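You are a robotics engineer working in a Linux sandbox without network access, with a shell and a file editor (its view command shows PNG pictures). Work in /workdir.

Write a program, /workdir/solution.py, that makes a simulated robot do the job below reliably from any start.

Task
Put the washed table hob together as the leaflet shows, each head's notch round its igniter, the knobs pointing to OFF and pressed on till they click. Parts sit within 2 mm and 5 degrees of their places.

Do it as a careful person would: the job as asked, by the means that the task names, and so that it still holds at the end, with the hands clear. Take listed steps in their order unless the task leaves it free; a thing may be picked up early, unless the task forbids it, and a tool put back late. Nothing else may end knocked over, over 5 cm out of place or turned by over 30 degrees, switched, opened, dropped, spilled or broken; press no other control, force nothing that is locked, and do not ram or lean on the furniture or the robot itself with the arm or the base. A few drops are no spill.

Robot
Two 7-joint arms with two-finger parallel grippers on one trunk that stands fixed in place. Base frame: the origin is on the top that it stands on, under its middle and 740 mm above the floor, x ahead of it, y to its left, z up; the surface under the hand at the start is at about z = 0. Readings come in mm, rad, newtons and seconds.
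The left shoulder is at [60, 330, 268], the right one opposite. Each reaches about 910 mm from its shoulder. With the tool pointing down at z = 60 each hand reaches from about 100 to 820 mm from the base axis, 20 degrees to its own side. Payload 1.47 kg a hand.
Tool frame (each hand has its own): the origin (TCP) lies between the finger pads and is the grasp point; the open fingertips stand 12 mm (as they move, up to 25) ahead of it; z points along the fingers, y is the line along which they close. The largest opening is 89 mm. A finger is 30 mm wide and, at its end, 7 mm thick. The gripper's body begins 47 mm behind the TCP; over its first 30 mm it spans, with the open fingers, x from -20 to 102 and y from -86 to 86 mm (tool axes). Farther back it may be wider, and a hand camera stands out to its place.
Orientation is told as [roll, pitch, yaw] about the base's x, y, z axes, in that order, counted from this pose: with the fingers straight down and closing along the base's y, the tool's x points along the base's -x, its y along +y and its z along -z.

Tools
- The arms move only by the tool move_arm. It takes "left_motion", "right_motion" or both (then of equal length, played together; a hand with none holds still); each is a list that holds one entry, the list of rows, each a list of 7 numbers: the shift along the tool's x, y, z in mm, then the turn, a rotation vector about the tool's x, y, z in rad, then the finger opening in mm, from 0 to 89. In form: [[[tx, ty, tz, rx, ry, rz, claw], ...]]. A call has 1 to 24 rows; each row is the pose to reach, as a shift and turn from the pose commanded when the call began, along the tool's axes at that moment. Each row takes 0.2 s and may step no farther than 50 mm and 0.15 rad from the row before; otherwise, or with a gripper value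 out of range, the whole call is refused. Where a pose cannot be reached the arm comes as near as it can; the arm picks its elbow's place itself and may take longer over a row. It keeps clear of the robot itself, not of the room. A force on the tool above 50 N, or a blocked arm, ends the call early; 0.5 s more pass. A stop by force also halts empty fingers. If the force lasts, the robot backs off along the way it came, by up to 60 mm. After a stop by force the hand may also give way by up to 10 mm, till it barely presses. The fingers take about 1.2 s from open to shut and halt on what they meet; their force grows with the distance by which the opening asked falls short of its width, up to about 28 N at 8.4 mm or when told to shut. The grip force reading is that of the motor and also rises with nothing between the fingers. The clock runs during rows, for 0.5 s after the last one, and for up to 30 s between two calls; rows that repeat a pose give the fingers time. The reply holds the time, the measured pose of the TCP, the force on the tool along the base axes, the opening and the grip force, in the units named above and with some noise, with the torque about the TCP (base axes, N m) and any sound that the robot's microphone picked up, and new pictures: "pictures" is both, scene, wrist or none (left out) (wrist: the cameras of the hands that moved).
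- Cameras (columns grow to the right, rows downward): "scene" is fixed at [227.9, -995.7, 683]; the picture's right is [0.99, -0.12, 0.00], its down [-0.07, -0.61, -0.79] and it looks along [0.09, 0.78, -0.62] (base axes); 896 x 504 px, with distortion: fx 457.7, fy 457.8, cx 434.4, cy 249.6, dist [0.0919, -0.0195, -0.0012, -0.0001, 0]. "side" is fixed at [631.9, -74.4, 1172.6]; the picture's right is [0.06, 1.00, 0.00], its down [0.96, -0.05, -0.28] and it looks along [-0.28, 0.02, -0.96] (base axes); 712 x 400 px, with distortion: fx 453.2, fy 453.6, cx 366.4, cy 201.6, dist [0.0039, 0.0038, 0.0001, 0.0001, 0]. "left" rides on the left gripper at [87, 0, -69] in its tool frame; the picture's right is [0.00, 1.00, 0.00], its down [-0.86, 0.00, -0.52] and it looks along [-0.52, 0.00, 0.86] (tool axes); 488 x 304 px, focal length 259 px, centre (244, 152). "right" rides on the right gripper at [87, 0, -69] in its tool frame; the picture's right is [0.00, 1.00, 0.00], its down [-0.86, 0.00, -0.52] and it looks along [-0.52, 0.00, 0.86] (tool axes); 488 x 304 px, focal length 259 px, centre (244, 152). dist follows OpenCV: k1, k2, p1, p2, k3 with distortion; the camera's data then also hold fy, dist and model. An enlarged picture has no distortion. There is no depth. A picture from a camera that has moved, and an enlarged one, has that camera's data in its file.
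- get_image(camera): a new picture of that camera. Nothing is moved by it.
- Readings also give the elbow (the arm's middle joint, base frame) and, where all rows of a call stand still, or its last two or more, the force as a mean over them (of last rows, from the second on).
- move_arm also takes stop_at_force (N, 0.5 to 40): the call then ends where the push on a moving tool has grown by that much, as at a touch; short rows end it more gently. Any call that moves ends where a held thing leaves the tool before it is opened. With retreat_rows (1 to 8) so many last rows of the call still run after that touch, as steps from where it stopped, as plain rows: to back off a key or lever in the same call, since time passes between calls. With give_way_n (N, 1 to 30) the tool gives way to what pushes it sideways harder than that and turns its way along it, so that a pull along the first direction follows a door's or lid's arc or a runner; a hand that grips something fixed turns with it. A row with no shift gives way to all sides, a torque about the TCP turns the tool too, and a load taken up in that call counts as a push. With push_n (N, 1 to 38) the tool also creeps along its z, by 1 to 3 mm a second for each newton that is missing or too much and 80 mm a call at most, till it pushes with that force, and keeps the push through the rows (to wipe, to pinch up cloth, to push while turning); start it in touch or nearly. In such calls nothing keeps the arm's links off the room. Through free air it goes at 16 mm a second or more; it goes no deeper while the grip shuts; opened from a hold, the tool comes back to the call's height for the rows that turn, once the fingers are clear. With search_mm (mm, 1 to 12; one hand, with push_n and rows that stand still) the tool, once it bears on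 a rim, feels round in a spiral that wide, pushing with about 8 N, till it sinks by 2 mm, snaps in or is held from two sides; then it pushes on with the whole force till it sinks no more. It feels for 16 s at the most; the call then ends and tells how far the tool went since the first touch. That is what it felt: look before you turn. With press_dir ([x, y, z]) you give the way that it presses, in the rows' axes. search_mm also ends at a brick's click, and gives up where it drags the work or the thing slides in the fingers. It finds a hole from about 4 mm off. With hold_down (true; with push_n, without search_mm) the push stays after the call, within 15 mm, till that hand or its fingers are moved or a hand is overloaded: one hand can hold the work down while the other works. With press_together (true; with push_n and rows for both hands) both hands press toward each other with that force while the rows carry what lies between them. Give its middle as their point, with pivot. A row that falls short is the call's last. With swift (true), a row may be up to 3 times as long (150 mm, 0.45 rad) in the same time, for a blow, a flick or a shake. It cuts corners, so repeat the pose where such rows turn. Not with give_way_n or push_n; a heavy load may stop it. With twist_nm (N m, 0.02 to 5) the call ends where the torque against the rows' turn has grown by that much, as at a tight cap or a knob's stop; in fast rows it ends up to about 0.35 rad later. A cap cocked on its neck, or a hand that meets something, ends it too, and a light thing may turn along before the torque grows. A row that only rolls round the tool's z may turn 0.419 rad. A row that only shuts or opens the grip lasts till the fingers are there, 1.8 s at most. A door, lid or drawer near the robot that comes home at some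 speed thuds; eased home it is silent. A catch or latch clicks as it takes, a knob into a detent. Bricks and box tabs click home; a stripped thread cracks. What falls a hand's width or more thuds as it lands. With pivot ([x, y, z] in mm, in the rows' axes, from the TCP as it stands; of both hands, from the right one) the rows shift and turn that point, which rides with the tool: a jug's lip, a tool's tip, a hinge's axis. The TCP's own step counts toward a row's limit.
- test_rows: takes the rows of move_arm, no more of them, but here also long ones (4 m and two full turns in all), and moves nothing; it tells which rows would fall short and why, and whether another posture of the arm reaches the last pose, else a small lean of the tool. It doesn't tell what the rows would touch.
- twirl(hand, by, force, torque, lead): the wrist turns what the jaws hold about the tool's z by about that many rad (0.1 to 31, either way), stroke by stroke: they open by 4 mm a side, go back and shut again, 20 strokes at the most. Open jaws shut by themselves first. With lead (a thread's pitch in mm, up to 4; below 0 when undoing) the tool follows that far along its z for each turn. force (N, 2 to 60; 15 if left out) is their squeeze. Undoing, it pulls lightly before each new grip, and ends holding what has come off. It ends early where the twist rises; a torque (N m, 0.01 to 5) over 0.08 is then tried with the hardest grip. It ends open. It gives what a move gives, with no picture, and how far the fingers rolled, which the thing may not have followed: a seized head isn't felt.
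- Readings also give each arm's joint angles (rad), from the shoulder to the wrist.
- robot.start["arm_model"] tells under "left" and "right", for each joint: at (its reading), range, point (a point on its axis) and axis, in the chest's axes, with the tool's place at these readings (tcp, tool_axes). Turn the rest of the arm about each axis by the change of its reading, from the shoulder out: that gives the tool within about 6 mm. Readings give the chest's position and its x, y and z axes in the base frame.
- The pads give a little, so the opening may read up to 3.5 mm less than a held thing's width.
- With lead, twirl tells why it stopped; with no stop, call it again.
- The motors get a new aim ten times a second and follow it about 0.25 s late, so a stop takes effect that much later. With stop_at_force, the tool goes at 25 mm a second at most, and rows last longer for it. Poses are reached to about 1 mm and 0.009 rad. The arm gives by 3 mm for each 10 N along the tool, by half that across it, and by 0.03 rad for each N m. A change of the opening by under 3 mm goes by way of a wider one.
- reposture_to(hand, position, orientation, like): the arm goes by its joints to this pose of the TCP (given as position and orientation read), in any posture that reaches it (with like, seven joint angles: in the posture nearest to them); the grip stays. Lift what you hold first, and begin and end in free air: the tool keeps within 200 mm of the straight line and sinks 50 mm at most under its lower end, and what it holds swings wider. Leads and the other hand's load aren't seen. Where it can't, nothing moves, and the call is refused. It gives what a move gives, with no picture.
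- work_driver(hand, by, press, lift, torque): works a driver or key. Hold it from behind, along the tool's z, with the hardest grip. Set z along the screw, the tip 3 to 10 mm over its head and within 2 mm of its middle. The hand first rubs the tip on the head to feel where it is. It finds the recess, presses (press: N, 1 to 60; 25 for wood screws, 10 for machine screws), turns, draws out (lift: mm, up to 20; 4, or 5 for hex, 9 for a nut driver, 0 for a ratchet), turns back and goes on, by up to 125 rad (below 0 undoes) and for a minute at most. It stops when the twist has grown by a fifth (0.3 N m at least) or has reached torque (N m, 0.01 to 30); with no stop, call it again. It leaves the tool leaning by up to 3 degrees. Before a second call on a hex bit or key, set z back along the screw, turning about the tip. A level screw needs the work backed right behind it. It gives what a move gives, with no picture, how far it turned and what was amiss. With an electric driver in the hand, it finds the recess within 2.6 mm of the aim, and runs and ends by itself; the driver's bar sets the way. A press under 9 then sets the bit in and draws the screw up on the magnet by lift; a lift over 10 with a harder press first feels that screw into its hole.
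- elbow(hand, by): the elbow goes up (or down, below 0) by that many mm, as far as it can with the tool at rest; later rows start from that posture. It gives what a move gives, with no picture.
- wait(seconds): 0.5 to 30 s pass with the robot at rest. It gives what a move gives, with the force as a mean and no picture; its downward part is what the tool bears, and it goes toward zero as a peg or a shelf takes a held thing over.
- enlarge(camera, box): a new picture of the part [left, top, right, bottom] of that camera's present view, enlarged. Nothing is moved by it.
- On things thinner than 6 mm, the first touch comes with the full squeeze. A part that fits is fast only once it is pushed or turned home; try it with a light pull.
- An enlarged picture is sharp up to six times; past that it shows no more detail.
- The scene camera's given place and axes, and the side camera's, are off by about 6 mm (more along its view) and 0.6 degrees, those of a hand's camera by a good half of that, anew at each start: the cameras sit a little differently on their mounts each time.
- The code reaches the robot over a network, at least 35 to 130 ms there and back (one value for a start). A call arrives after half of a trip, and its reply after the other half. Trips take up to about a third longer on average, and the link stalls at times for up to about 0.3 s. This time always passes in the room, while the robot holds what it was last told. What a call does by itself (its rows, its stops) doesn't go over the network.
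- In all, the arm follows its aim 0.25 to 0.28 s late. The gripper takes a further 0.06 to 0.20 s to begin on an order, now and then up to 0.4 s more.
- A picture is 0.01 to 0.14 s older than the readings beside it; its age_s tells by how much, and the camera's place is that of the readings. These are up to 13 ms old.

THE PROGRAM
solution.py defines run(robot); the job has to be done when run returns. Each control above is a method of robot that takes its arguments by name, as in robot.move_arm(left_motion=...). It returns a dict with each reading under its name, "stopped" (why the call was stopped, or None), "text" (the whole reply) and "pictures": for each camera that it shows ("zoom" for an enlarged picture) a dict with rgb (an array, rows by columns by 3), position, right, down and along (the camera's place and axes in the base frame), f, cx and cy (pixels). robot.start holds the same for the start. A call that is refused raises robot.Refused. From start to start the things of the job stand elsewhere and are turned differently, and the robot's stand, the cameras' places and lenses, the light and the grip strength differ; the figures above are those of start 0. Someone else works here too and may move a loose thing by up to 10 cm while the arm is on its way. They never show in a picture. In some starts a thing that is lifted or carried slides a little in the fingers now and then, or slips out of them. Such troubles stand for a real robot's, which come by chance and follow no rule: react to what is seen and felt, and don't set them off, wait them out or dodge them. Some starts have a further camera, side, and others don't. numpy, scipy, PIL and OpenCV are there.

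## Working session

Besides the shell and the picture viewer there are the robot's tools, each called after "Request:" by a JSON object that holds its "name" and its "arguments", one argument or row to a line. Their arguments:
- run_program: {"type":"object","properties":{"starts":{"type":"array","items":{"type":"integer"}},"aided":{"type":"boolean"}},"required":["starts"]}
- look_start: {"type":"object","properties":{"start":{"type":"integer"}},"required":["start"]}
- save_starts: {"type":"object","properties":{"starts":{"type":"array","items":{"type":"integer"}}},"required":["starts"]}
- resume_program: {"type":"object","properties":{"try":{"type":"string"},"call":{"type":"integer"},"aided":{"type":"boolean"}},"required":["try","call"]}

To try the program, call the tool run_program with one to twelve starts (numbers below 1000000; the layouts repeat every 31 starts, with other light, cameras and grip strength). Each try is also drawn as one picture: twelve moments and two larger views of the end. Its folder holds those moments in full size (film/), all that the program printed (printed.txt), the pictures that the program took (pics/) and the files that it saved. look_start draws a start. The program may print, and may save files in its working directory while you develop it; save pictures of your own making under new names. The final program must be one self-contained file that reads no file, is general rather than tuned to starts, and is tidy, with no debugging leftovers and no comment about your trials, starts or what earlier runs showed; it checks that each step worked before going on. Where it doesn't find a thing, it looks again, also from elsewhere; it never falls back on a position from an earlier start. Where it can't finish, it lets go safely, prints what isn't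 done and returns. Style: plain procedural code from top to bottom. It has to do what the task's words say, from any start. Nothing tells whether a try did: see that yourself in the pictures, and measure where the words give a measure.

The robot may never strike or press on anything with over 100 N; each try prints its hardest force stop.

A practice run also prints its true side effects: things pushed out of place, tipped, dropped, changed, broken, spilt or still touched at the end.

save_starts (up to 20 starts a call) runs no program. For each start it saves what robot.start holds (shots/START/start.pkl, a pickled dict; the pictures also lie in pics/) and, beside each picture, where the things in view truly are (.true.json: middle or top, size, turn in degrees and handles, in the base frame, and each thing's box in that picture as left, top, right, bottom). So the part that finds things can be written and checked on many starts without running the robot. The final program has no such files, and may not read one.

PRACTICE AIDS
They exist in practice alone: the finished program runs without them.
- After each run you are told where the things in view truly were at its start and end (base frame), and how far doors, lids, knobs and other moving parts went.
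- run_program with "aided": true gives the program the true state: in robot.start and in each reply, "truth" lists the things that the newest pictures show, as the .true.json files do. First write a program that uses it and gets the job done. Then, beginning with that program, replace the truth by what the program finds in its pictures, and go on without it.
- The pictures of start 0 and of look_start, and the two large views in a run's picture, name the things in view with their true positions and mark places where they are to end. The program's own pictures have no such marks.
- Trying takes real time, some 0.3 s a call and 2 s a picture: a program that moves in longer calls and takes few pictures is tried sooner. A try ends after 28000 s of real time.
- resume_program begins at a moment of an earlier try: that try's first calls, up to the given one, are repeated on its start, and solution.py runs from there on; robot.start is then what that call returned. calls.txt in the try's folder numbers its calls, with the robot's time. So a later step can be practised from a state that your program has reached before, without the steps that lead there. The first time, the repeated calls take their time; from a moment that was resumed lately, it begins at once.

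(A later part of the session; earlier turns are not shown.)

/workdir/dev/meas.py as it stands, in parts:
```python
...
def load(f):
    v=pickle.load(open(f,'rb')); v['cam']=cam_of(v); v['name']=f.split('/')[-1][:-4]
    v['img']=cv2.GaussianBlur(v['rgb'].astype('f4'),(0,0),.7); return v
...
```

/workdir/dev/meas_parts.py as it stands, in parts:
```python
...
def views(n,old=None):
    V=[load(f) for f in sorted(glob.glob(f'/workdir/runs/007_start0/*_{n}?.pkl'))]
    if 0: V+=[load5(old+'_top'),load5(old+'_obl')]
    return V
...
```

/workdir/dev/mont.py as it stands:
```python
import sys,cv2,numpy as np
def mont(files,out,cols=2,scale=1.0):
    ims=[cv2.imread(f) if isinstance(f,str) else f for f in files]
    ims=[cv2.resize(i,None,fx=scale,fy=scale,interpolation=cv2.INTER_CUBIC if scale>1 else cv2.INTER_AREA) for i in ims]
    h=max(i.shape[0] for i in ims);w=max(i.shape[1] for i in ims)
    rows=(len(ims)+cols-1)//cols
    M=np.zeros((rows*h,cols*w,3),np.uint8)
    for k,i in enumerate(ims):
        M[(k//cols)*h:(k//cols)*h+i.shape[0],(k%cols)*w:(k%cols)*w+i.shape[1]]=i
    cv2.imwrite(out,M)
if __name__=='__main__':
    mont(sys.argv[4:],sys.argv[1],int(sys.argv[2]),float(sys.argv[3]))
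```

View /workdir/view/a.png

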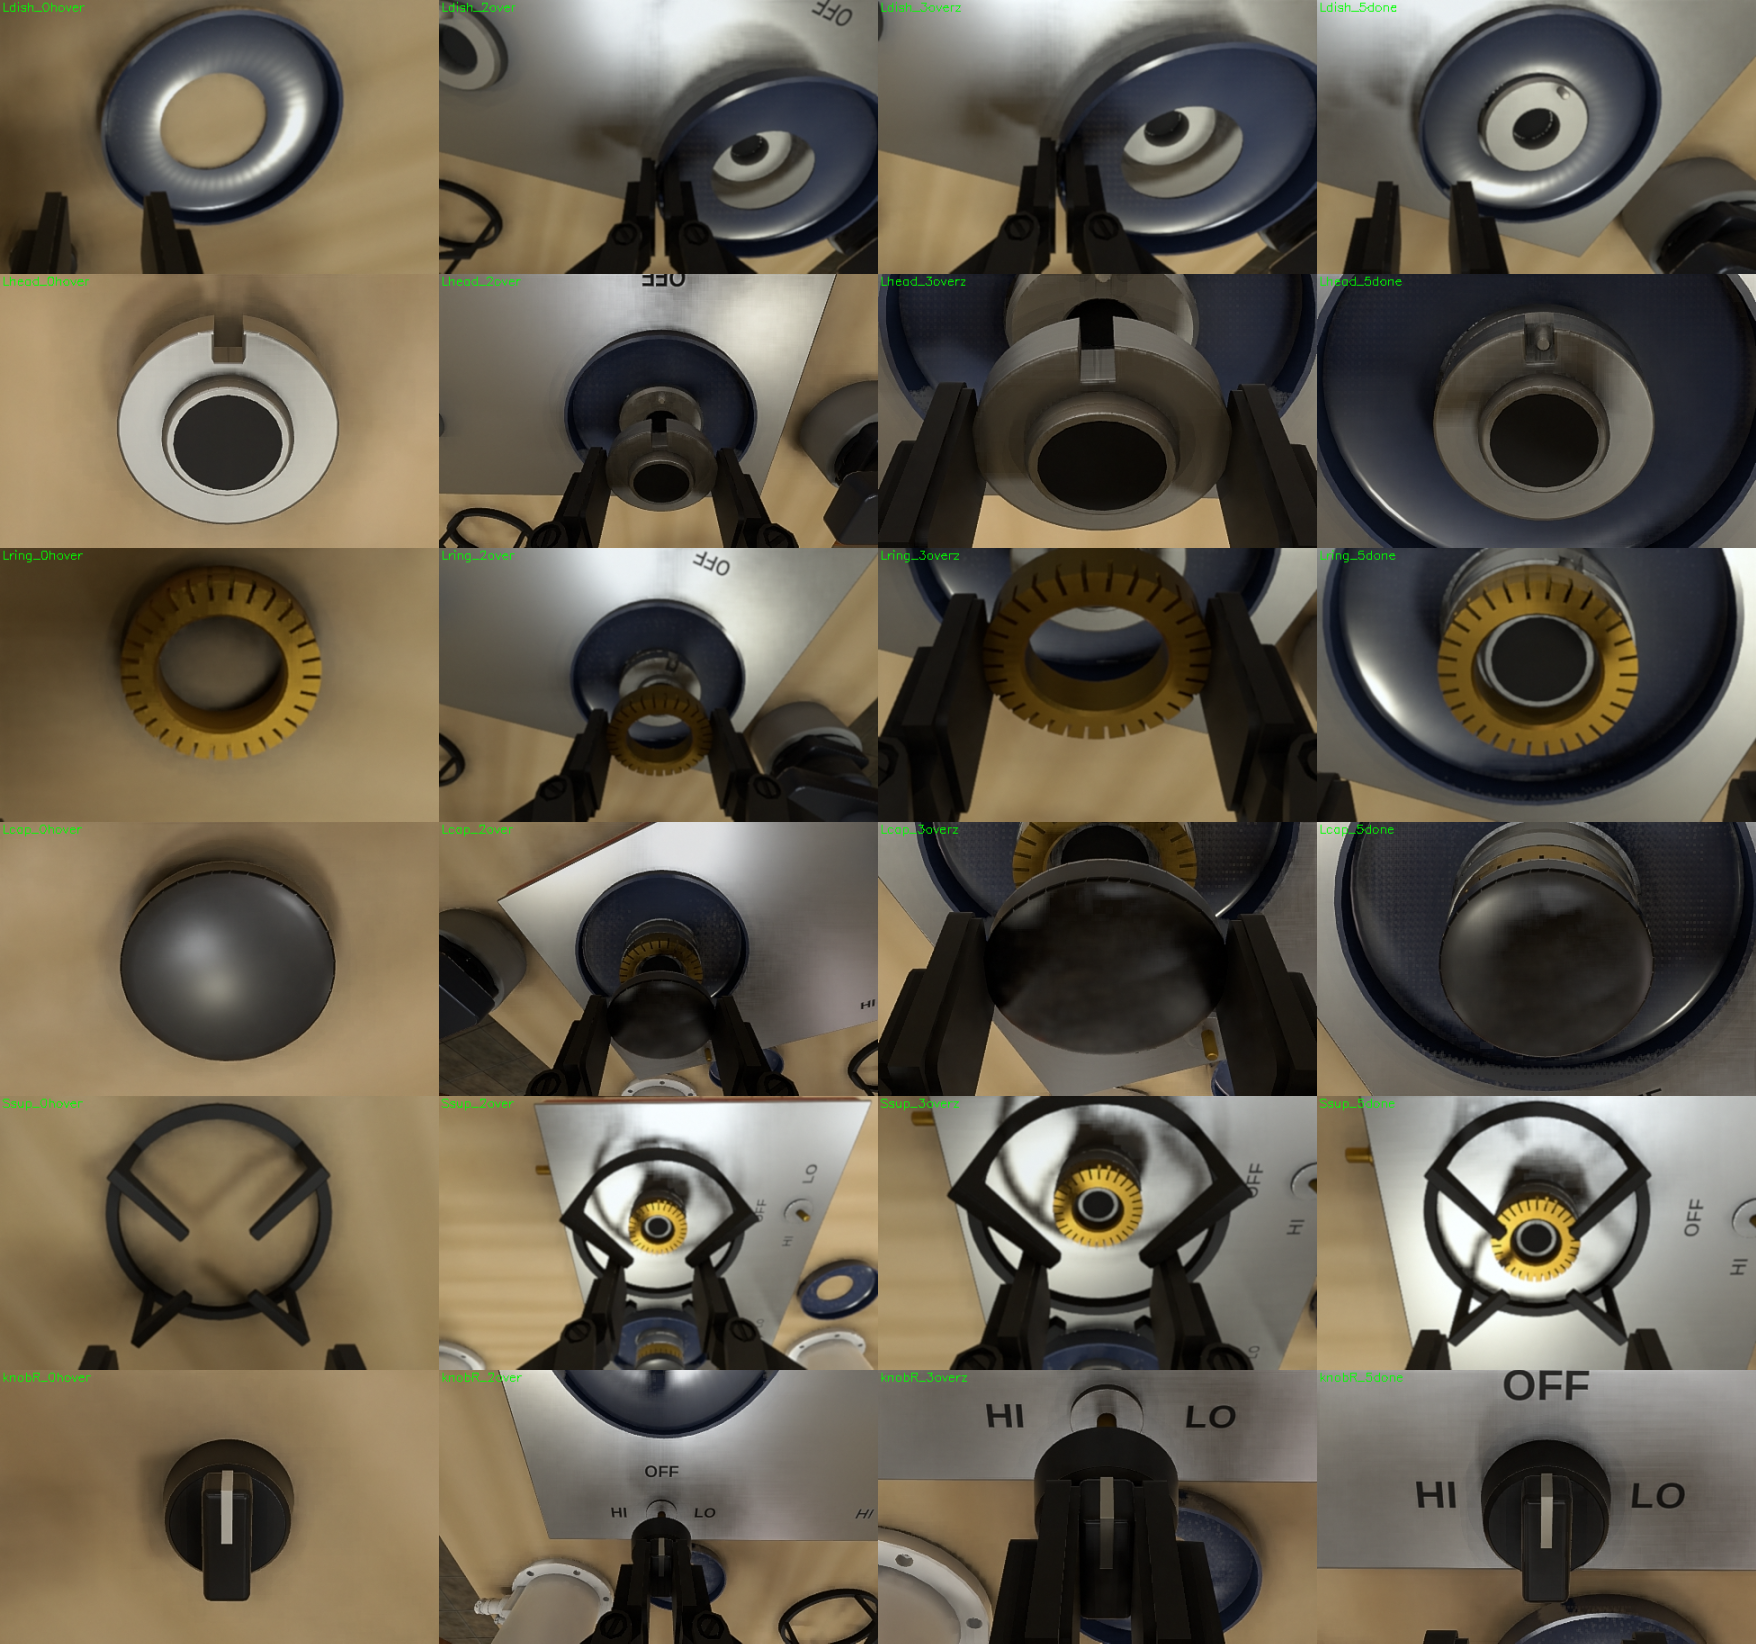

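```bash
mkdir -p /workdir/src && cd /workdir/src && cat > a_geometry.py <<'EOF'
"""Assembles a two-burner table hob from its loose parts.

The hand cameras find the hob, the leaflet stand and the parts by fitting edge
models to pictures.  Each part is then picked up, measured in the fingers, set
down by touch and checked in its place.  Lengths are in mm, angles in rad, and
poses are 4 x 4 matrices in the base frame unless another frame is named.
"""
from types import SimpleNamespace as Record

import cv2
import numpy as np
from scipy.optimize import least_squares
from scipy.spatial.transform import Rotation

TURN = 2 * np.pi
DEG = np.pi / 180
DOWN = np.diag([-1.0, 1.0, -1.0])

# The hob's own frame: origin on the table under the middle of the top plate,
# y from the knobs toward the burners, which is also where OFF is printed.
PLATE_Z = 62.0
SEATS = {"large": (-85.0, 30.0), "small": (92.0, 30.0)}
SPINDLES = {"large": (-85.0, -87.0), "small": (92.0, -87.0)}

# The leaflet's steps in order: height and heading of each part on the hob.
STEPS = {
    "dish": (62.0, 0.0),
    "head": (63.6, -90 * DEG),
    "ring": (82.6, 0.0),
    "cap": (88.7, 0.0),
    "support": (62.0, 0.0),
    "knob": (65.0, 90 * DEG),
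}


# ---------------------------------------------------------------- geometry

def pose(position=(0, 0, 0), yaw=0.0):
    result = np.eye(4)
    result[:2, :2] = [[np.cos(yaw), -np.sin(yaw)], [np.sin(yaw), np.cos(yaw)]]
    result[:3, 3] = position
    return result


def frame(position, axes):
    result = np.eye(4)
    result[:3, :3] = axes
    result[:3, 3] = position
    return result


def twist(values):
    """The pose given by a shift and a rotation vector."""
    return frame(values[:3], Rotation.from_rotvec(values[3:6]).as_matrix())


def untwist(where):
    return np.r_[where[:3, 3], Rotation.from_matrix(where[:3, :3]).as_rotvec()]


def between(a, b):
    """Pose b as seen from pose a."""
    return np.linalg.inv(a) @ b


def tool_pose(position, yaw=0.0, lean=0.0):
    """Fingers down, leaning about the line along which they close."""
    return frame(position, Rotation.from_euler("yz", [lean, yaw]).as_matrix() @ DOWN)


def raised(where, height):
    return pose((0, 0, height)) @ where


def placed(where, points):
    """Points carried by one pose or by a stack of poses."""
    return points @ np.swapaxes(where[..., :3, :3], -1, -2) + where[..., None, :3, 3]


def heading(where):
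    return np.arctan2(-where[..., 0, 1], where[..., 1, 1])


def tilt(where):
    return np.arccos(np.clip(where[2, 2], -1, 1))


def wrapped(angle, period=TURN):
    return (angle + period / 2) % period - period / 2


def apart(a, b):
    """Distance between two poses, seen from above."""
    return np.hypot(*(a[:2, 3] - b[:2, 3]))


def lattice(*axes):
    return np.stack(np.meshgrid(*axes, indexing="ij"), -1).reshape(-1, len(axes))


def span(half, step):
    """Evenly spaced values from -half to half, zero among them."""
    count = int(round(half / step))
    return np.arange(-count, count + 1) * step


EOF
cat > b_shapes.py <<'EOF'
# ------------------------------------------------------------------ shapes
# An edge is a row of points with their directions (n x 6).  A shape has top
# edges, which show from anywhere above, low edges, which its own tubes and
# blocks may hide, and marks, the edges that tell how it is turned.

def hoop(radius, z, centre=(0, 0), count=48, gap=0.0):
    angle = gap + (np.arange(count) + 0.5) / count * (TURN - 2 * gap)
    cos, sin, zero = np.cos(angle), np.sin(angle), np.zeros(count)
    return np.c_[centre[0] + radius * cos, centre[1] + radius * sin, zero + z, -sin, cos, zero]


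def rods(corners, count=8):
    """Straight edges from each corner to the next."""
    corners = np.array(corners, float)
    share = (np.arange(count)[:, None] + 0.5) / count
    return np.vstack([np.c_[a + (b - a) * share, np.tile((b - a) / np.linalg.norm(b - a), (count, 1))]
                      for a, b in zip(corners, corners[1:])])


def moved_edges(where, edges):
    return np.c_[placed(where, edges[:, :3]), edges[:, 3:] @ where[:3, :3].T]


def tube(inner, outer, bottom, top, centre=(0, 0)):
    return (*centre, inner, outer, bottom, top)


def shape(kind, size, radius, height, circles, low, tubes, marks=(), blocks=(), period=0.0, gap=0.0):
    """circles: (radius, z) of the round top edges; period: the turn after which it looks the same."""
    marks = np.vstack(marks) if len(marks) else np.zeros((0, 6))
    top = np.vstack([hoop(r, z, gap=gap if r == radius else 0.0) for r, z in circles])
    return Record(kind=kind, size=size, radius=radius, height=height, circles=circles, top=top, marks=marks,
                  edges=np.vstack([top, marks, *low]), tubes=tubes, blocks=blocks, period=period)


def dish_shape(size):
    radius, hole = (61.0, 29.1) if size == "large" else (52.0, 23.5)
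    return shape("dish", size, radius, 15.0, [(radius, 14.9), (hole, 2.3)],
                 [hoop(radius - 2, 14.9), hoop(radius, 0)],
                 [tube(radius - 2, radius, 0, 14.9), tube(hole, radius, 0, 2.3)])


def head_shape(size):
    """The notch lies on the x axis."""
    radius, boss, bore, root = (27.6, 16.6, 13.45, 19.3) if size == "large" else (22.0, 10.9, 7.9, 13.6)
    lip, gap = np.sqrt(radius ** 2 - 3.9 ** 2), np.arcsin(3.9 / radius)
    notch = rods([(lip, -3.9, 19), (root, -3.9, 19), (root, 3.9, 19), (lip, 3.9, 19)])
    jambs = [rods([(lip, side, 19), (lip, side, 8.3)]) for side in (-3.9, 3.9)]
    return shape("head", size, radius, 24.0, [(radius, 19.0), (bore, 24.0)],
                 [hoop(radius, 8.3, gap=gap), hoop(boss, 19), hoop(boss - 1.35, 24), *jambs],
                 [tube(-1, radius, 8.3, 19), tube(-1, boss - 0.3, 18, 23.3)], [notch], period=TURN, gap=gap)


def ring_shape(size):
    radius, hole = (27.0, 17.1) if size == "large" else (21.45, 11.65)
    return shape("ring", size, radius, 12.0, [(radius, 12.0), (hole + 1, 12.0)],
                 [hoop(radius, 0), hoop(hole, 1)], [tube(hole, radius, 1, 11), tube(hole + 1, radius, 0, 12)])


def cap_shape(size):
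    radius = 27.85 if size == "large" else 22.35
    return shape("cap", size, radius, 15.0, [(radius, 13.2)], [hoop(radius, 6)],
                 [tube(-1, radius, 6, 13.2), tube(-1, 0.6 * radius, 6, 15)])


def support_shape(size):
    """The four arms lie on the diagonals."""
    radius, inner = (68.0, 62.2) if size == "large" else (59.0, 53.3)
    leg = inner + 1
    crest = rods([(radius, -2.8, 55.5), (20, -2.8, 55.5)]), rods([(radius, 2.8, 55.5), (20, 2.8, 55.5)])
    flank = [rods(corners, 5) for side in (-2.8, 2.8) for corners in (
        [(20, side, 48), (leg, side, 48), (leg, side, 8.5)], [(radius, side, 8.5), (radius, side, 55.5)])]
    arms = [pose(yaw=(k + 0.5) * TURN / 4) for k in range(4)]
    blocks = [(arm, start, (radius, 2.8, 55.5)) for arm in arms for start in ((20, -2.8, 48), (leg, -2.8, 0))]
    low = [hoop(radius, 0), hoop(inner, 0)] + [moved_edges(arm, edge) for arm in arms for edge in flank]
    return shape("support", size, radius, 55.5, [(radius, 8.5), (inner, 8.5)], low, [tube(inner, radius, 0, 8.5)],
                 [moved_edges(arm, edge) for arm in arms for edge in crest], blocks, TURN / 4)


def knob_shape():
    """The white pointer lies on the x axis."""
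    pointer = [rods([(2, side, 28), (15.9, side, 28)], 14) for side in (-1.35, 1.35)]
    pointer.append(rods([(2, -1, 28), (2, 1, 28)], 3))
    fin = [rods([(-14, side, z), (14, side, z)]) for side in (-5.7, 5.7) for z in (14.4, 27.4)]
    fin += [rods([(end, -3.5, 27.4), (end, 3.5, 27.4)], 4) for end in (-16.1, 16.1)]
    return shape("knob", "", 18.0, 28.0, [(16.9, 9.0)], [hoop(18, 0), hoop(16.4, 12.3), hoop(15, 14.4), *fin],
                 [tube(-1, 17.2, 0, 9.5), tube(-1, 16.4, 0, 12.3), tube(-1, 15, 0, 14.4)], pointer,
                 [(pose(), (-16.1, -5.4, 0), (16.1, 5.4, 27.4))], TURN)


def seat_shape(size):
    """The raised seat of a burner, standing on the hob's plate."""
    radius = 28.0 if size == "large" else 22.5
    igniter = hoop(1.5, 17.9, (0, 4.42 - radius), 10)
    return shape("seat", size, radius, 18.0, [(radius - 2, 10.0), (12.5, 10.0)],
                 [hoop(radius, 7.85), hoop(radius, 0), igniter], [tube(11, radius, 0, 7.85), tube(12.5, radius - 2, 0, 10)])


def hob_shape():
    corners = [(x, y, PLATE_Z) for x, y in ((-172, -111.75), (172, -111.75), (172, 111.75), (-172, 111.75))]
    top, low, tubes = [rods(corners + corners[:1], 30)], [], []
    for size in SEATS:
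        seat, where = seat_shape(size), pose((*SEATS[size], PLATE_Z))
        top += [moved_edges(where, seat.top), hoop(10.85, 64.5, SPINDLES[size], 30)]
        low += [moved_edges(where, seat.edges[len(seat.top):]), hoop(2.3, 77, SPINDLES[size], 12)]
        tubes += [tube(*t[2:4], t[4] + PLATE_Z, t[5] + PLATE_Z, SEATS[size]) for t in seat.tubes]
        tubes.append(tube(-1, 2.9, 64, 76.5, SPINDLES[size]))
    return Record(top=np.vstack(top), edges=np.vstack(top + low), tubes=tubes, blocks=())


def leaflet_shape():
    """The printed face of the leaflet stand, which leans back along its x axis."""
    corners = [(-96, -210, 2), (-96, 210, 2), (96, 210, 265), (96, -210, 265)]
    edges = rods(corners + corners[:1], 24)
    return Record(top=edges, edges=edges, tubes=(), blocks=())


def tip_reach(opening):
    """How far the fingertips stand ahead of the tool's origin."""
    return np.sqrt(54.67 ** 2 - (opening / 2 - 9.5) ** 2) - 30


def finger_points(opening):
    """Corner points of one finger and its knuckle, in the tool frame."""
    tip, face = tip_reach(opening), opening / 2
    levels = ((0, 12.5, 6.5), (3, 15, 6.5), (9, 15, 11), (22, 16, 13), (36, 17, 16), (46, 19, 30), (60, 19, 34))
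    return np.array([(x, y, tip - back) for back, half, thick in levels
                     for x in (-half, 0, half) for y in (face, face + thick)])


EOF
cat > c_vision.py <<'EOF'
# ------------------------------------------------------------------ vision

def make_view(picture, tool, mount, opening):
    """A hand camera's picture with its pose and a mask of what the fingers leave free."""
    view = Record(colour=picture["rgb"].astype(np.float32), focal=picture["f"], tool=tool, camera=tool @ mount,
                  middle=np.array([picture["cx"], picture["cy"]]) - 0.5, fields={})
    view.smooth = cv2.GaussianBlur(view.colour, (0, 0), 0.7)
    view.free = np.ones(view.colour.shape[:2], np.uint8)
    for side in (-1, 1):
        levels = project(view, placed(tool, finger_points(opening) * (1, side, 1))).reshape(-1, 6, 2)
        for pair in zip(levels, levels[1:]):
            cv2.fillConvexPoly(view.free, cv2.convexHull(np.vstack(pair).astype(np.int32)), 0)
    view.free = cv2.erode(view.free, np.ones((7, 7), np.uint8), borderValue=0)
    return view


def project(view, points):
    local = (points - view.camera[:3, 3]) @ view.camera[:3, :3]
    return local[..., :2] / np.maximum(local[..., 2:], 5.0) * view.focal + view.middle


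def pick_pixels(image, pixels):
    columns = np.clip(np.rint(pixels[..., 0]), 0, image.shape[1] - 1).astype(int)
    rows = np.clip(np.rint(pixels[..., 1]), 0, image.shape[0] - 1).astype(int)
    return image[rows, columns]


def pixels_per_mm(view, where):
    return view.focal / max((where[:3, 3] - view.camera[:3, 3]) @ view.camera[:3, 2], 30.0)


def edge_field(colour, blur):
    """Edge directions as complex numbers of doubled angle, near 1 in size at any clear edge."""
    level = cv2.GaussianBlur(np.log(colour + 20), (0, 0), blur)
    slope = cv2.Sobel(level, -1, 1, 0, scale=1 / 8) + 1j * cv2.Sobel(level, -1, 0, 1, scale=1 / 8)
    return ((slope ** 2).sum(2) / ((abs(slope) ** 2).sum(2) + (0.035 / blur) ** 2)).astype(np.complex64)


def edge_match(views, edges, poses, grain):
    """For each pose, how well the edges lie on edges of the pictures (up to 1), at a grain in mm."""
    total, count = np.zeros(len(poses)), np.zeros(len(poses))
    for view in views:
        blur = round(max(0.7, 0.5 * grain * pixels_per_mm(view, poses[len(poses) // 2])), 1)
        if blur not in view.fields:
            view.fields[blur] = edge_field(view.colour, blur)
        for start in range(0, len(poses), 2000):
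            some = slice(start, start + 2000)
            pixels = project(view, placed(poses[some], edges[:, :3]))
            along = (project(view, placed(poses[some], edges[:, :3] + edges[:, 3:])) - pixels) @ (1, 1j)
            seen = pick_pixels(view.free, pixels)
            match = -(pick_pixels(view.fields[blur], pixels) * np.conj(along) ** 2).real / (abs(along) ** 2 + 1e-9)
            total[some] += (match * seen).sum(1)
            count[some] += seen.sum(1)
    return total / np.maximum(count, 0.6 * len(edges))


def in_sight(form, points, eye):
    """Which points the shape's own body leaves in sight of an eye; all in the shape's frame."""
    rays = (eye - points) / np.linalg.norm(eye - points, axis=1)[:, None]
    steps = points[:, None] + rays[:, None] * np.r_[0.6, 1:70][None, :, None]
    hidden = np.zeros(steps.shape[:2], bool)
    for x, y, inner, outer, bottom, top in form.tubes:
        radius, z = np.hypot(steps[..., 0] - x, steps[..., 1] - y), steps[..., 2]
        hidden |= (radius > inner + 0.1) & (radius < outer - 0.1) & (z > bottom + 0.1) & (z < top - 0.1)
    for where, low, high in form.blocks:
        local = placed(np.linalg.inv(where), steps)
        hidden |= ((local > np.add(low, 0.1)) & (local < np.add(high, -0.1))).all(2)
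    return ~hidden.any(1)


def trace_edges(view, form, where, reach):
    """Looks across each visible edge point for a step in colour, at most reach mm away."""
    edges = form.edges[in_sight(form, form.edges[:, :3], between(where, view.camera)[:3, 3])]
    pixels = project(view, placed(where, edges[:, :3]))
    seen = pick_pixels(view.free, pixels) > 0
    edges, pixels = edges[seen], pixels[seen]
    if not len(edges):
        return None
    along = project(view, placed(where, edges[:, :3] + 0.1 * edges[:, 3:])) - pixels
    along /= np.linalg.norm(along, axis=1)[:, None] + 1e-9
    across = along[:, ::-1] * (-1, 1)
    scale = pixels_per_mm(view, where @ pose(edges[:, :3].mean(0)))
    width = max(reach * scale, 1.5)
    offsets = span(width + 1, 0.25)
    lines = (pixels[:, None] + across[:, None] * offsets[:, None]).astype(np.float32)
    profile = sum(cv2.remap(view.smooth, lines + np.float32(k * along[:, None]), None, cv2.INTER_CUBIC)
                  for k in (-1, 0, 1)) / 3
    level = np.log(np.maximum(profile, 0) + 20)
    step, offsets = np.linalg.norm(level[:, 4:] - level[:, :-4], axis=2), offsets[2:-2]
    peak = np.zeros(step.shape, bool)
    peak[:, 1:-1] = (step[:, 1:-1] >= step[:, 2:]) & (step[:, 1:-1] > step[:, :-2]) & (step[:, 1:-1] > 0.035)
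    merit = np.sqrt(step) * peak * np.exp(-0.85 * (offsets / width) ** 2)
    found = merit.max(1) > 0
    targets = pixels + across * offsets[merit.argmax(1), None]
    return Record(points=edges[found, :3], targets=targets[found], across=across[found], scale=scale, total=len(edges))


def align(form, views, pose_for, spread, reaches):
    """Finds the values, each within about its spread of 0, for which pose_for(values, view) fits all views.

    Gives the values and the share of the visible edge points that then lie on an edge."""
    spread = np.array(spread, float)
    scaled = np.zeros(len(spread))
    for reach in reaches:
        traces = [(view, trace_edges(view, form, pose_for(scaled * spread, view), reach)) for view in views]
        traces = [(view, trace) for view, trace in traces if trace]
        if not traces:
            return scaled * spread, 0.0

        def misses(values):
            return np.concatenate([
                ((project(view, placed(pose_for(values * spread, view), t.points)) - t.targets) * t.across).sum(1)
                / np.hypot(1, 0.15 * t.scale) for view, t in traces])

        softness = max(0.5, reach / 2)

        def costs(values):
            miss = misses(values)
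            return np.r_[np.sign(miss) * softness * np.sqrt(np.log1p((miss / softness) ** 2)), values]

        scaled = least_squares(costs, scaled, max_nfev=8).x
    return scaled * spread, (abs(misses(scaled)) < 0.8).sum() / sum(t.total for _, t in traces)


def fit(form, views, guess, spread, reaches=(2.0, 1.2, 0.7, 0.5)):
    """The pose near guess that fits best, and its quality; spread bounds each shift and turn."""
    values, quality = align(form, views, lambda values, _: guess @ twist(values), spread, reaches)
    return guess @ twist(values), quality


def colours(view, where, points):
    """Brightness and blueness (below 0 for warm colours) of the picture at a shape's points."""
    pixels = project(view, placed(where, points[:, :3]))
    rgb = pick_pixels(view.smooth, pixels)[pick_pixels(view.free, pixels) > 0]
    if len(rgb) < 0.3 * len(points):
        return np.full(1, np.nan), np.full(1, np.nan)
    return rgb.mean(1), (rgb[:, 2] - rgb[:, 0]) / (rgb[:, 2] + rgb[:, 0] + 10)


def round_things(view, forms, floor):
    """Places on the level floor where the picture shows the circles of each shape: (match, shape, pose)."""
    grain, eye = 2.0, view.camera[:3, 3]
    reach = 1.2 * (eye[2] - floor) + 100
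    corner = np.maximum(eye[:2] - reach, (-150, -950))
    columns, rows = ((np.minimum(eye[:2] + reach, (880, 950)) - corner) / grain).astype(int)
    ground = corner + lattice(np.arange(rows), np.arange(columns))[:, ::-1] * grain
    sharp = cv2.GaussianBlur(view.colour, (0, 0), max(0.1, 0.3 * grain * view.focal / (eye[2] - floor)))
    planes, found = {}, []
    for form in forms:
        total, count = 0, 0
        for radius, z in form.circles:
            if z not in planes:
                pixels = project(view, np.c_[ground, np.full(len(ground), floor + z)])
                pixels = pixels.reshape(rows, columns, 2).astype(np.float32)
                free = cv2.remap(view.free, pixels, None, cv2.INTER_NEAREST).astype(np.float32)
                planes[z] = edge_field(cv2.remap(sharp, pixels, None, cv2.INTER_LINEAR), 0.7) * free, free
            field, free = planes[z]
            spot = span(radius + 2 * grain, grain)
            spot = spot[None] + 1j * spot[:, None]
            band = np.maximum(0, 1 - abs(abs(spot) - radius) / grain)
            kernel = band / band.sum() * spot ** 2 / (abs(spot) ** 2 + 1e-9)
            total += cv2.filter2D(field.real.copy(), -1, kernel.real) + cv2.filter2D(field.imag.copy(), -1, kernel.imag)
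            count += cv2.filter2D(free, -1, band / band.sum())
        match = total / np.maximum(count, 0.8 * len(form.circles))
        peaks = np.flatnonzero((match > 0.4) & (match == cv2.dilate(match, np.ones((15, 15), np.uint8))))
        for index in peaks[np.argsort(-match.flat[peaks])][:8]:
            found.append((float(match.flat[index]), form, pose((*ground[index], floor))))
    return found


EOF
cat > /workdir/dev/off.py <<'EOF'
import sys,glob,pickle,json,time
sys.path.insert(0,'/workdir/dev')
from mont import mont
src=''.join(open(f).read() for f in sorted(glob.glob('/workdir/src/[a-z]_*.py')))
exec(compile(src,'core','exec'))
def loadv(f,fix=None):
    p=pickle.load(open(f,'rb')); m=p['mount']
    if fix is not None: m=m@fix[p['hand']]
    v=make_view(p,p['tool'],m,p['width']); v.name=f; v.hand=p['hand']; v.width=p['width']; return v
def truth(s):
    T={}
    for f in glob.glob(f'/workdir/shots/{s}/pics/000_*.true.json'):
        for t in json.load(open(f))['things']:
            n=t['name'].split(); kind=n[-1]; size=n[0] if n[0] in('large','small') else ''
            y=t['yaw']*DEG+{'head':-90*DEG,'knob':90*DEG}.get(kind,0); P=pose((*t['centre'][:2],0),y)
            if kind=='body': P=P@pose((0,-11,0)); kind='hob'
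            T[(kind,size,tuple(t['centre']))]=P
    return [(k[0],k[1],P) for k,P in T.items()]
FORMS=[f(s) for f in(dish_shape,head_shape,ring_shape,cap_shape,support_shape) for s in('large','small')]+[knob_shape()]
def form(kind,size=''): return [f for f in FORMS if f.kind==kind and f.size==size][0]
def draw(v,items,scale=2,mask=True):
    im=cv2.resize(np.clip(v.colour,0,255).astype('u1')[:,:,::-1],None,fx=scale,fy=scale,interpolation=cv2.INTER_CUBIC)
    if mask:
        cs,_=cv2.findContours(cv2.resize(v.free,None,fx=scale,fy=scale,interpolation=cv2.INTER_NEAREST),cv2.RETR_LIST,cv2.CHAIN_APPROX_NONE); cv2.drawContours(im,cs,-1,(255,0,255),1)
    for f,P in items:
        E=f.edges[in_sight(f,f.edges[:,:3],between(P,v.camera)[:3,3])]
        for q in project(v,placed(P,E[:,:3])):
            if abs(q).max()<3000: cv2.circle(im,tuple(np.round(((q+.5)*scale-.5)*4).astype(int)),4,(0,255,0),-1,cv2.LINE_AA,2)
    return im
FIX0={h:twist(np.r_[c[:3],np.array(c[3:])/200]) for h,c in dict(left=(-1.03,2.25,-5.22,-0.5,0.96,0.66),right=(-1.55,-2.51,-0.43,0.93,-0.45,-1.51)).items()}
EOF
cat > /workdir/dev/t_det.py <<'EOF'
from off import *
forms=FORMS+[seat_shape('large'),seat_shape('small')]
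rows=[]
for s in range(12):
    T=truth(s); H=[P for k,z,P in T if k=='hob'][0]; T+=[('seat',z,H@pose((*SEATS[z],62))) for z in SEATS]
    for f in sorted(glob.glob(f'/workdir/runs/008_start{s}/*_sv?.pkl')):
        v=loadv(f); t=time.time(); C=round_things(v,FORMS,0)+round_things(v,forms[-2:],62); dt=time.time()-t
        for m,fm,P in C:
            near=[(k,z) for k,z,Q in T if apart(P,Q)<14]; ok=(fm.kind,fm.size) in near
            r,h=fm.radius,fm.circles[0][1]
            inner={'dish':(r-14,3),'head':(r-5,19),'ring':(r-4.5,12),'cap':(r*.7,14),'support':(r-3,8.5),'knob':(11,14),'seat':(r-7,10)}[fm.kind]
            core={'dish':(12,0),'head':(4,24),'ring':(5,0),'cap':(7,15),'support':(r-16,0),'knob':(4,20),'seat':(5,5)}[fm.kind]
            a=colours(v,P,hoop(*inner)); b=colours(v,P,hoop(*core)); c=colours(v,P,hoop(r+14,0))
            rows.append((s,f[-12:-4],fm.kind,fm.size,ok,near,m,*[np.median(x) for x in(*a,*b,*c)],P[0,3],P[1,3]))
    print(s,dt,len(rows))
pickle.dump(rows,open('/tmp/rows.pkl','wb'))
for kind in('dish','head','ring','cap','support','knob','seat'):
    for ok in(True,False):
        A=np.array([r[6:13] for r in rows if r[2]==kind and r[4]==ok]); 
        if not len(A): continue
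        A=np.c_[A[:,0],A[:,1]/A[:,5],A[:,2],A[:,3]/A[:,1],A[:,4],A[:,5],A[:,6]]
        print(kind,ok,len(A),' | '.join(n+' '+' '.join(f'{x:.2f}' for x in np.nanpercentile(A[:,i],[2,50,98])) for i,n in enumerate(['m','body/out','blue','core/body','coreblue','out','outblue'])))
EOF
cd /workdir/dev && python3 t_det.py
```

```text
0 1.8311936855316162 367
1 2.308549165725708 729
2 2.0831971168518066 1091
3 1.6249732971191406 1444
4 2.258700370788574 1818
5 1.990448236465454 2182
6 1.943894624710083 2524
7 2.414931535720825 2857
8 1.829561471939087 3238
9 1.7787210941314697 3618
10 2.149864912033081 4002
11 2.1221413612365723 4386
dish True 61 m 0.48 0.92 0.97 | body/out 0.40 0.50 0.64 | blue -0.01 0.06 0.14 | core/body 1.68 2.18 2.55 | coreblue -0.33 -0.26 -0.19 | out 80.44 120.82 162.01 | outblue -0.31 -0.26 -0.19
dish False 261 m 0.40 0.46 0.65 | body/out 0.41 0.94 1.05 | blue -0.34 -0.24 0.11 | core/body 0.30 0.76 2.45 | coreblue -0.54 -0.20 -0.02 | out 76.64 121.06 181.80 | outblue -0.33 -0.26 -0.02
head True 57 m 0.64 0.86 0.92 | body/out 0.82 1.15 1.60 | blue -0.18 -0.10 -0.02 | core/body 0.18 0.26 0.38 | coreblue -0.21 -0.12 -0.04 | out 75.83 116.01 160.22 | outblue -0.34 -0.27 -0.19
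head False 696 m 0.41 0.52 0.87 | body/out 0.33 0.81 2.14 | blue -0.59 -0.14 -0.03 | core/body 0.17 0.62 1.97 | coreblue -0.30 -0.11 -0.01 | out 48.57 124.20 247.07 | outblue -0.33 -0.13 0.07
ring True 43 m 0.47 0.85 0.93 | body/out 0.42 0.87 1.36 | blue -0.69 -0.53 -0.43 | core/body 0.42 0.79 1.83 | coreblue -0.39 -0.25 -0.18 | out 81.70 118.63 171.60 | outblue -0.33 -0.27 -0.21
ring False 758 m 0.41 0.54 0.83 | body/out 0.31 0.79 2.17 | blue -0.51 -0.15 -0.02 | core/body 0.17 0.72 1.88 | coreblue -0.43 -0.11 0.01 | out 48.80 120.19 241.60 | outblue -0.33 -0.22 0.09
cap True 53 m 0.56 0.93 0.96 | body/out 0.29 0.41 0.55 | blue -0.24 -0.11 -0.04 | core/body 0.88 1.09 1.69 | coreblue -0.20 -0.09 -0.03 | out 81.74 115.29 159.70 | outblue -0.33 -0.27 -0.22
cap False 931 m 0.41 0.57 0.96 | body/out 0.18 0.83 2.25 | blue -0.58 -0.21 -0.02 | core/body 0.18 0.92 1.54 | coreblue -0.50 -0.17 -0.02 | out 31.48 115.58 241.27 | outblue -0.37 -0.23 0.08
support True 65 m 0.46 0.82 0.88 | body/out 0.16 0.31 0.50 | blue -0.36 -0.24 -0.15 | core/body 1.10 2.78 4.21 | coreblue -0.32 -0.25 -0.19 | out 84.74 120.05 171.23 | outblue -0.33 -0.27 -0.20
support False 186 m 0.40 0.51 0.88 | body/out 0.33 0.82 0.99 | blue -0.30 -0.23 0.10 | core/body 0.47 0.87 2.18 | coreblue -0.31 -0.05 0.11 | out 76.11 120.08 170.69 | outblue -0.33 -0.27 -0.18
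knob True 54 m 0.59 0.76 0.92 | body/out 0.16 0.26 0.64 | blue -0.29 -0.16 -0.04 | core/body 0.50 1.12 2.47 | coreblue -0.23 -0.12 -0.02 | out 81.95 117.27 169.73 | outblue -0.33 -0.27 -0.21
knob False 440 m 0.40 0.63 0.94 | body/out 0.17 0.54 2.05 | blue -0.53 -0.12 0.01 | core/body 0.42 0.97 1.43 | coreblue -0.56 -0.13 0.01 | out 26.27 117.25 225.68 | outblue -0.38 -0.20 0.04
seat True 59 m 0.54 0.81 0.93 | body/out 0.68 0.88 1.29 | blue -0.13 -0.07 -0.02 | core/body 0.12 0.20 0.27 | coreblue -0.18 -0.09 -0.01 | out 101.88 191.12 254.71 | outblue -0.11 -0.04 0.01
seat False 722 m 0.41 0.55 0.86 | body/out 0.30 0.80 2.23 | blue -0.58 -0.16 -0.03 | core/body 0.18 0.67 1.98 | coreblue -0.34 -0.12 0.01 | out 50.60 122.27 228.65 | outblue -0.33 -0.23 0.07
```

```bash
cd /workdir && python3 dev/mont.py view/a.png 6 0.36 $(for s in $(seq 1 30); do echo shots/$s/pics/000_scene.png; done)
```

```text
(no output)
```

View /workdir/view/a.png

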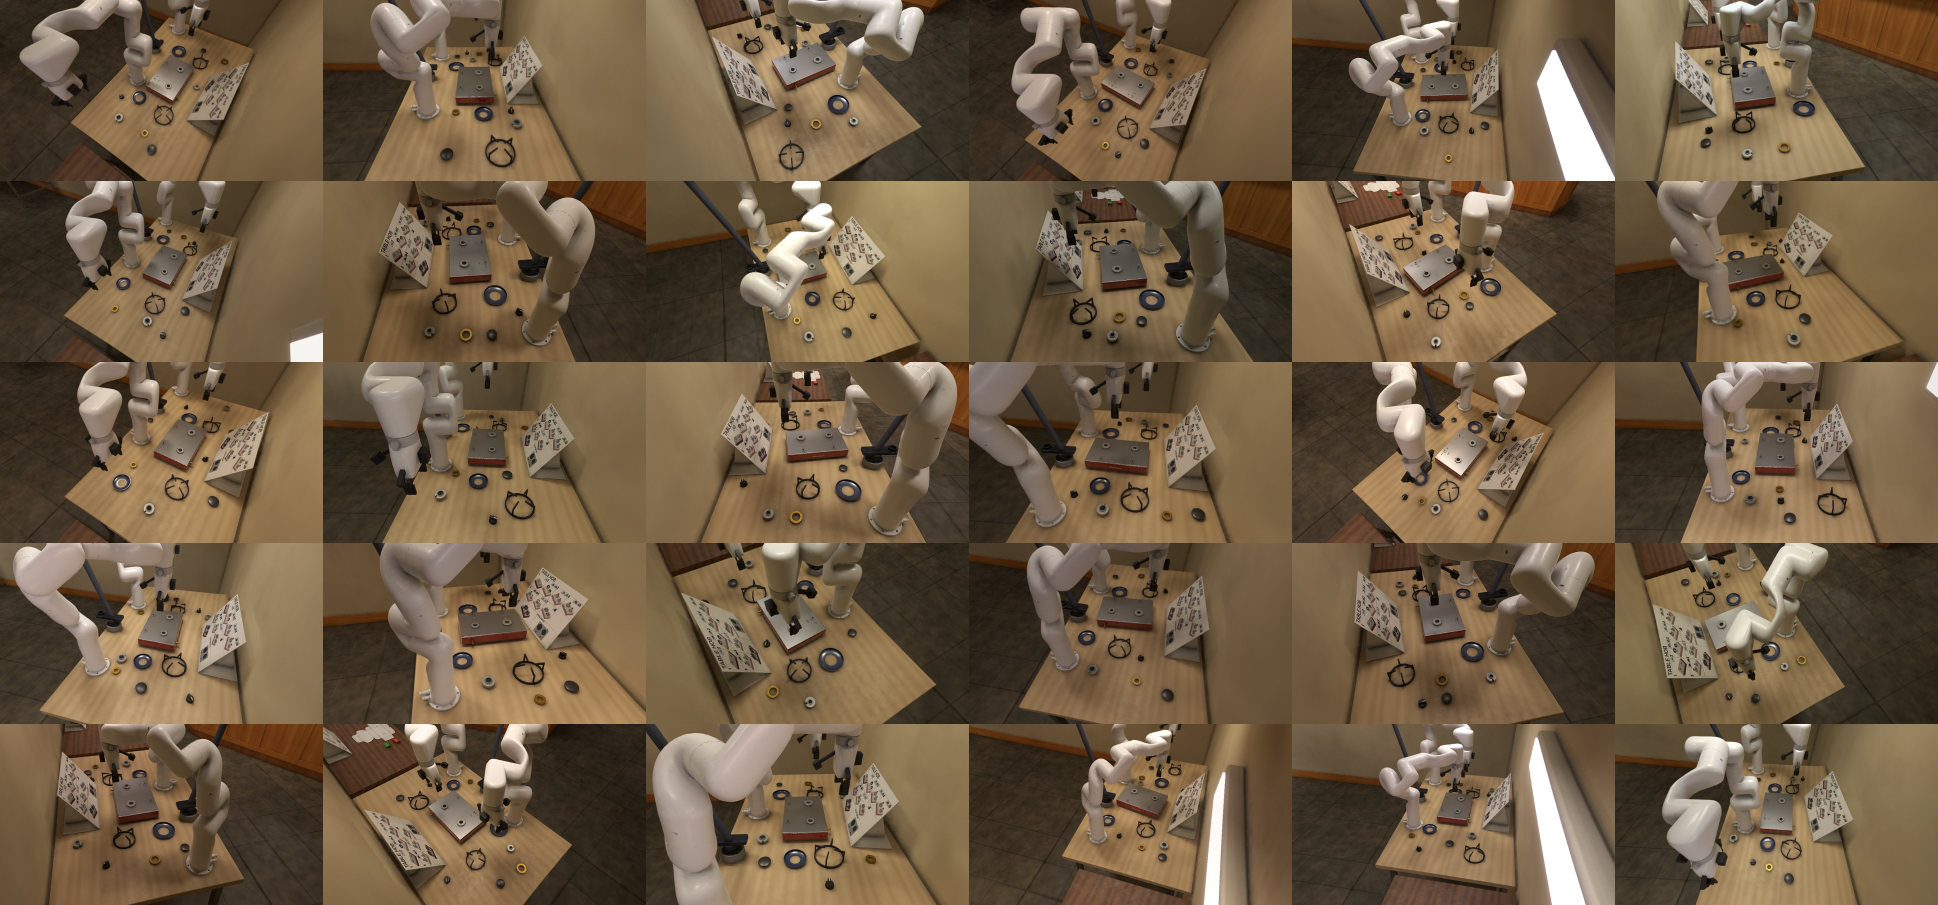

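```bash
cd /workdir/src && cat > d_finding.py <<'EOF'
# ----------------------------------------------------------------- finding

def looks_right(view, form, where):
    """Whether the colours at that pose are those of the shape's kind."""
    radius = form.radius
    body, core = {
        "dish": ((radius - 14, 3), (radius - 24, 3)),
        "head": ((radius - 5, 19), (4, 24)),
        "ring": ((radius - 4.5, 12), (radius - 6, 12)),
        "cap": ((0.7 * radius, 14), (7, 15)),
        "support": ((radius - 3, 8.5), (radius + 10, 0)),
        "knob": ((12, 14), (radius + 16, 0)),
        "seat": ((radius - 7, 10), (5, 5)),
    }[form.kind]
    light, blue = colours(view, where, hoop(*body))
    ratio = np.median(light) / np.median(colours(view, where, hoop(*core))[0])
    if form.kind == "dish":
        return np.percentile(blue, 75) > 0.0
    if form.kind == "ring":
        return np.median(blue) < -0.39
    if form.kind in ("head", "seat"):
        return ratio > 1.8 and np.median(blue) > -0.3
    if form.kind == "cap":
        around = np.percentile(colours(view, where, hoop(radius + 14, 0))[0], 70)
        return 0.45 < ratio < 1.6 and np.median(light) < 0.8 * around and np.median(blue) > -0.3
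    return ratio < 0.75 and np.median(blue) < 0.03


def on_wood(view, form, where):
    blue = colours(view, where, hoop(form.radius + 14, 0))[1]
    return np.mean((blue < -0.15) & (blue > -0.42)) > 0.45


def turned_to_fit(form, views, where, grain):
    """The pose turned about its axis so that the shape's marks fit the pictures."""
    if not form.period:
        return where
    poses = np.array([where @ pose(yaw=angle) for angle in np.arange(0, form.period, 3 * DEG)])
    merit = edge_match(views, form.marks, poses, grain)
    if form.kind == "knob":
        for view in views:
            pixels = project(view, placed(poses, rods([(4, 0, 28), (14, 0, 28)])[:, :3]))
            light = np.percentile(pick_pixels(view.smooth, pixels).mean(-1), 25, axis=1)
            merit += light / (light.max() + 1)
    return poses[merit.argmax()]


def behind_leaflet(view, leaflet, where):
    """Whether the line of sight to that pose passes through the leaflet's face."""
    if leaflet is None:
        return False
    eye, goal = placed(np.linalg.inv(leaflet), np.array([view.camera[:3, 3], where[:3, 3]]))
    before, after = (1.37 * (point[0] + 96) - point[2] for point in (eye, goal))
    hit = eye + (goal - eye) * before / (before - after)
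    return before * after < 0 and abs(hit[1]) < 215 and hit[2] < 275


def sightings(view, forms, leaflet=None, floor=0.0):
    """The parts that the picture shows standing upright on the table, or on the hob's plate."""
    found = []
    for match, form, where in round_things(view, forms, floor):
        if match < 0.5 or not looks_right(view, form, where) or behind_leaflet(view, leaflet, where):
            continue
        if floor or on_wood(view, form, where):
            where = turned_to_fit(form, [view], where, 1.5)
            where, quality = fit(form, [view], where, (2, 2, 0.01, 1e-4, 1e-4, 0.05), (2.5, 2))
            found.append(Record(form=form, where=where, merit=(match + quality) / 2))
    return found


def pooled(seen):
    """Merges the sightings of several pictures to one for each place, the surest first."""
    for one in seen:
        others = [o.merit for o in seen if o.form is one.form and apart(o.where, one.where) < 18]
        one.weight = one.merit + 0.04 * min(len(others) - 1, 2)
    kept = []
    for one in sorted(seen, key=lambda one: -one.weight):
        if all(apart(one.where, other.where) > 0.8 * max(one.form.radius, other.form.radius) + 8 for other in kept):
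            kept.append(one)
    return kept


def find_hob(views):
    """Swings the hob's outline round each seat that the pictures show; None if it fits nowhere."""
    form, seats, best = hob_shape(), [seat_shape(size) for size in SEATS], (0.4, None)
    for view in views:
        for match, seat, where in round_things(view, seats, PLATE_Z):
            if match > 0.6 and looks_right(view, seat, where):
                back = np.linalg.inv(pose((*SEATS[seat.size], PLATE_Z)))
                poses = np.array([where @ pose(yaw=angle) @ back for angle in np.arange(0, TURN, 1.5 * DEG)])
                merit = edge_match([view], form.top, poses, 4.0)
                best = max(best, (merit.max(), poses[merit.argmax()]), key=lambda pair: pair[0])
    return best[1]


def find_leaflet(views):
    """The pose at which the leaflet's border lies on edges and its face on paper; None if there is none."""
    form = leaflet_shape()
    poses = np.array([pose((x, y, 0), yaw) for x, y, yaw in
                      lattice(640 + span(156, 12), span(480, 12), span(18, 3) * DEG)])
    margin = rods([(-88, -198, 13), (-88, 198, 13), (88, 198, 254), (88, -198, 254), (-88, -198, 13)])[:, :3]
    paper, count = np.zeros(len(poses)), np.zeros(len(poses))
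    for view in views:
        red, _, blue = cv2.split(cv2.GaussianBlur(view.colour, (0, 0), 2))
        pale = ((blue - red) / (blue + red + 10) > -0.17) & (red > 70)
        pixels = project(view, placed(poses, margin))
        paper += pick_pixels(pale * view.free, pixels).sum(1)
        count += pick_pixels(view.free, pixels).sum(1)
    poses = poses[paper > 0.7 * np.maximum(count, 16)]
    if not len(poses):
        return None
    merit = edge_match(views, form.top, poses, 12.0)
    return poses[merit.argmax()] if merit.max() > 0.3 else None


EOF
cat > /workdir/dev/t_find.py <<'EOF'
from off import *
for s in (map(int,sys.argv[1:]) if sys.argv[1:] else range(12)):
    T=truth(s); V=[loadv(f) for f in sorted(glob.glob(f'/workdir/runs/008_start{s}/*_sv?.pkl'))]
    t=time.time(); H=find_hob(V); L=find_leaflet(V); K=pooled(sum((sightings(v,FORMS,L) for v in V),[]))
    Ht=[P for k,z,P in T if k=='hob'][0]; Lt=[P@pose(yaw=90*DEG) for k,z,P in T if k=='leaflet']
    e=lambda A,B:None if A is None else np.round([*(A-B)[:2,3],wrapped(heading(A)-heading(B))/DEG]).astype(int).tolist()
    out=[]; used=set()
    for k,z,P in T:
        if k in('hob','leaflet'): continue
        m=[o for o in K if o.form.kind==k and o.form.size==z and apart(o.where,P)<15]
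        if not m: out.append(f'MISS {z} {k} {P[:2,3]}'); continue
        o=m[0]; used.add(id(o)); dy=wrapped(heading(o.where)-heading(P),o.form.period)/DEG if o.form.period else 0
        out.append(f'{k[0]}{o.weight:.2f}'+(f'(yaw{dy:.0f})' if abs(dy)>12 else ''))
    print(s,f'{time.time()-t:.0f}s','hob',e(H,Ht),'leaf',e(L,Lt[0]) if Lt else L is not None,*out,'| extra',[(o.form.size[:1]+o.form.kind,round(float(o.weight),2),o.where[:2,3].round().tolist()) for o in K if id(o) not in used])
    if sys.argv[1:]: mont([draw(v,[(o.form,o.where) for o in K]+[(hob_shape(),H)]+([(leaflet_shape(),L)] if L is not None else [])) for v in V],'/workdir/view/a.png',3,.65)
EOF
cd /workdir/dev && python3 t_find.py
```

```text
0 13s hob [-2, -4, -1] leaf [-5, -3, 1] d0.96 h0.82 r0.87 c0.99 s0.93 d0.96 h0.67 r0.95 c0.99 s0.87 k0.72 k0.76(yaw17) | extra [('scap', 0.64, [383.0, 122.0]), ('knob', 0.58, [218.0, 386.0])]
1 13s hob [-1, -3, 0] leaf True d0.89 h0.82 r0.91 c0.98 s0.93 d0.93 h0.86 r0.96 c1.05 s0.98 MISS  knob [  7. 114.] k0.60(yaw-16) | extra [('knob', 0.76, [22.0, 106.0]), ('lcap', 0.64, [431.0, 234.0]), ('lcap', 0.62, [82.0, -61.0]), ('lcap', 0.62, [388.0, 125.0]), ('scap', 0.53, [561.0, 471.0]), ('knob', 0.46, [360.0, 590.0])]
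2 12s hob [1, -5, 0] leaf [3, 3, 1] d0.95 h0.90 r0.88 c0.97 s0.83 d0.85 h0.90 r0.94 c0.93 s0.95 k0.71(yaw-24) k0.92 | extra []
3 13s hob [4, -8, 2] leaf [7, -1, 1] d0.92 h0.78 r0.89 c0.95 s0.91 d0.92 h0.74 r0.69 c0.98 s0.83 k0.80 k0.76 | extra [('scap', 0.61, [346.0, 589.0]), ('knob', 0.48, [202.0, -586.0]), ('knob', 0.46, [-20.0, 716.0]), ('knob', 0.44, [426.0, -589.0])]
4 13s hob [2, 3, 0] leaf None d0.87 h0.79 r0.79 c1.04 s0.92 d0.92 h0.85 r0.96 c1.01 s0.98 k0.85 k0.75 | extra [('scap', 0.69, [613.0, -214.0]), ('scap', 0.67, [634.0, -235.0]), ('knob', 0.64, [625.0, -269.0]), ('knob', 0.59, [729.0, -134.0]), ('shead', 0.57, [785.0, -40.0]), ('knob', 0.56, [615.0, -54.0]), ('lcap', 0.51, [632.0, -28.0]), ('knob', 0.49, [691.0, -184.0])]
5 12s hob [-1, -2, 0] leaf [1, 1, 0] d0.96 h0.87 r0.83 c1.01 s0.92 d0.95 h0.73 r0.96 c0.86 s0.88 k0.77 k0.87 | extra []
6 11s hob [-3, 4, 0] leaf [2, 6, 1] d0.89 h0.84 r0.95 c1.00 s0.95 d0.92 h0.75 r0.88 c0.96 s0.87 k0.77 k0.79 | extra [('knob', 0.54, [291.0, 413.0])]
7 12s hob [-1, -2, 0] leaf [3, -4, 0] d0.79 h0.87 r0.95 c1.00 s0.86 d0.87 h0.83(yaw-26) r0.87 c0.99 s0.98 k0.80 k0.77(yaw24) | extra []
8 11s hob [-5, 2, 0] leaf [-4, -6, -1] d0.90 h0.82 r0.99 c1.06 s0.91 d0.97 h0.90 r0.92 c1.01 s0.91 k0.84 k0.73(yaw20) | extra []
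9 11s hob [-4, 6, -1] leaf [-11, 2, 2] d0.91 h0.77 r0.91 c0.97 s0.91 d0.94 h0.85 r0.97 c0.80 s0.88 k0.75 k0.74 | extra [('scap', 0.56, [412.0, -508.0]), ('scap', 0.55, [-21.0, -707.0]), ('scap', 0.52, [346.0, -587.0])]
10 11s hob [5, -1, 0] leaf [3, -1, 1] d0.89 h0.79 r1.01 c0.95 s0.87 d0.89 h0.81 r0.88 c1.04 s0.86 k0.86 k0.80 | extra []
11 11s hob [3, 1, 0] leaf [2, -9, 0] d0.84 h0.88 r0.97 c1.02 s0.94 d0.94 h0.70 r0.96 c1.01 s0.95 k0.80 k0.91 | extra [('knob', 0.41, [-68.0, 518.0])]
```

```bash
cd /workdir/dev && python3 t_find.py 4 >/dev/null && cp ../view/a.png ../view/b.png && python3 t_find.py 1 > /dev/null && python3 mont.py ../view/a.png 1 0.9 ../view/a.png ../view/b.png
```

```text
(no output)
```

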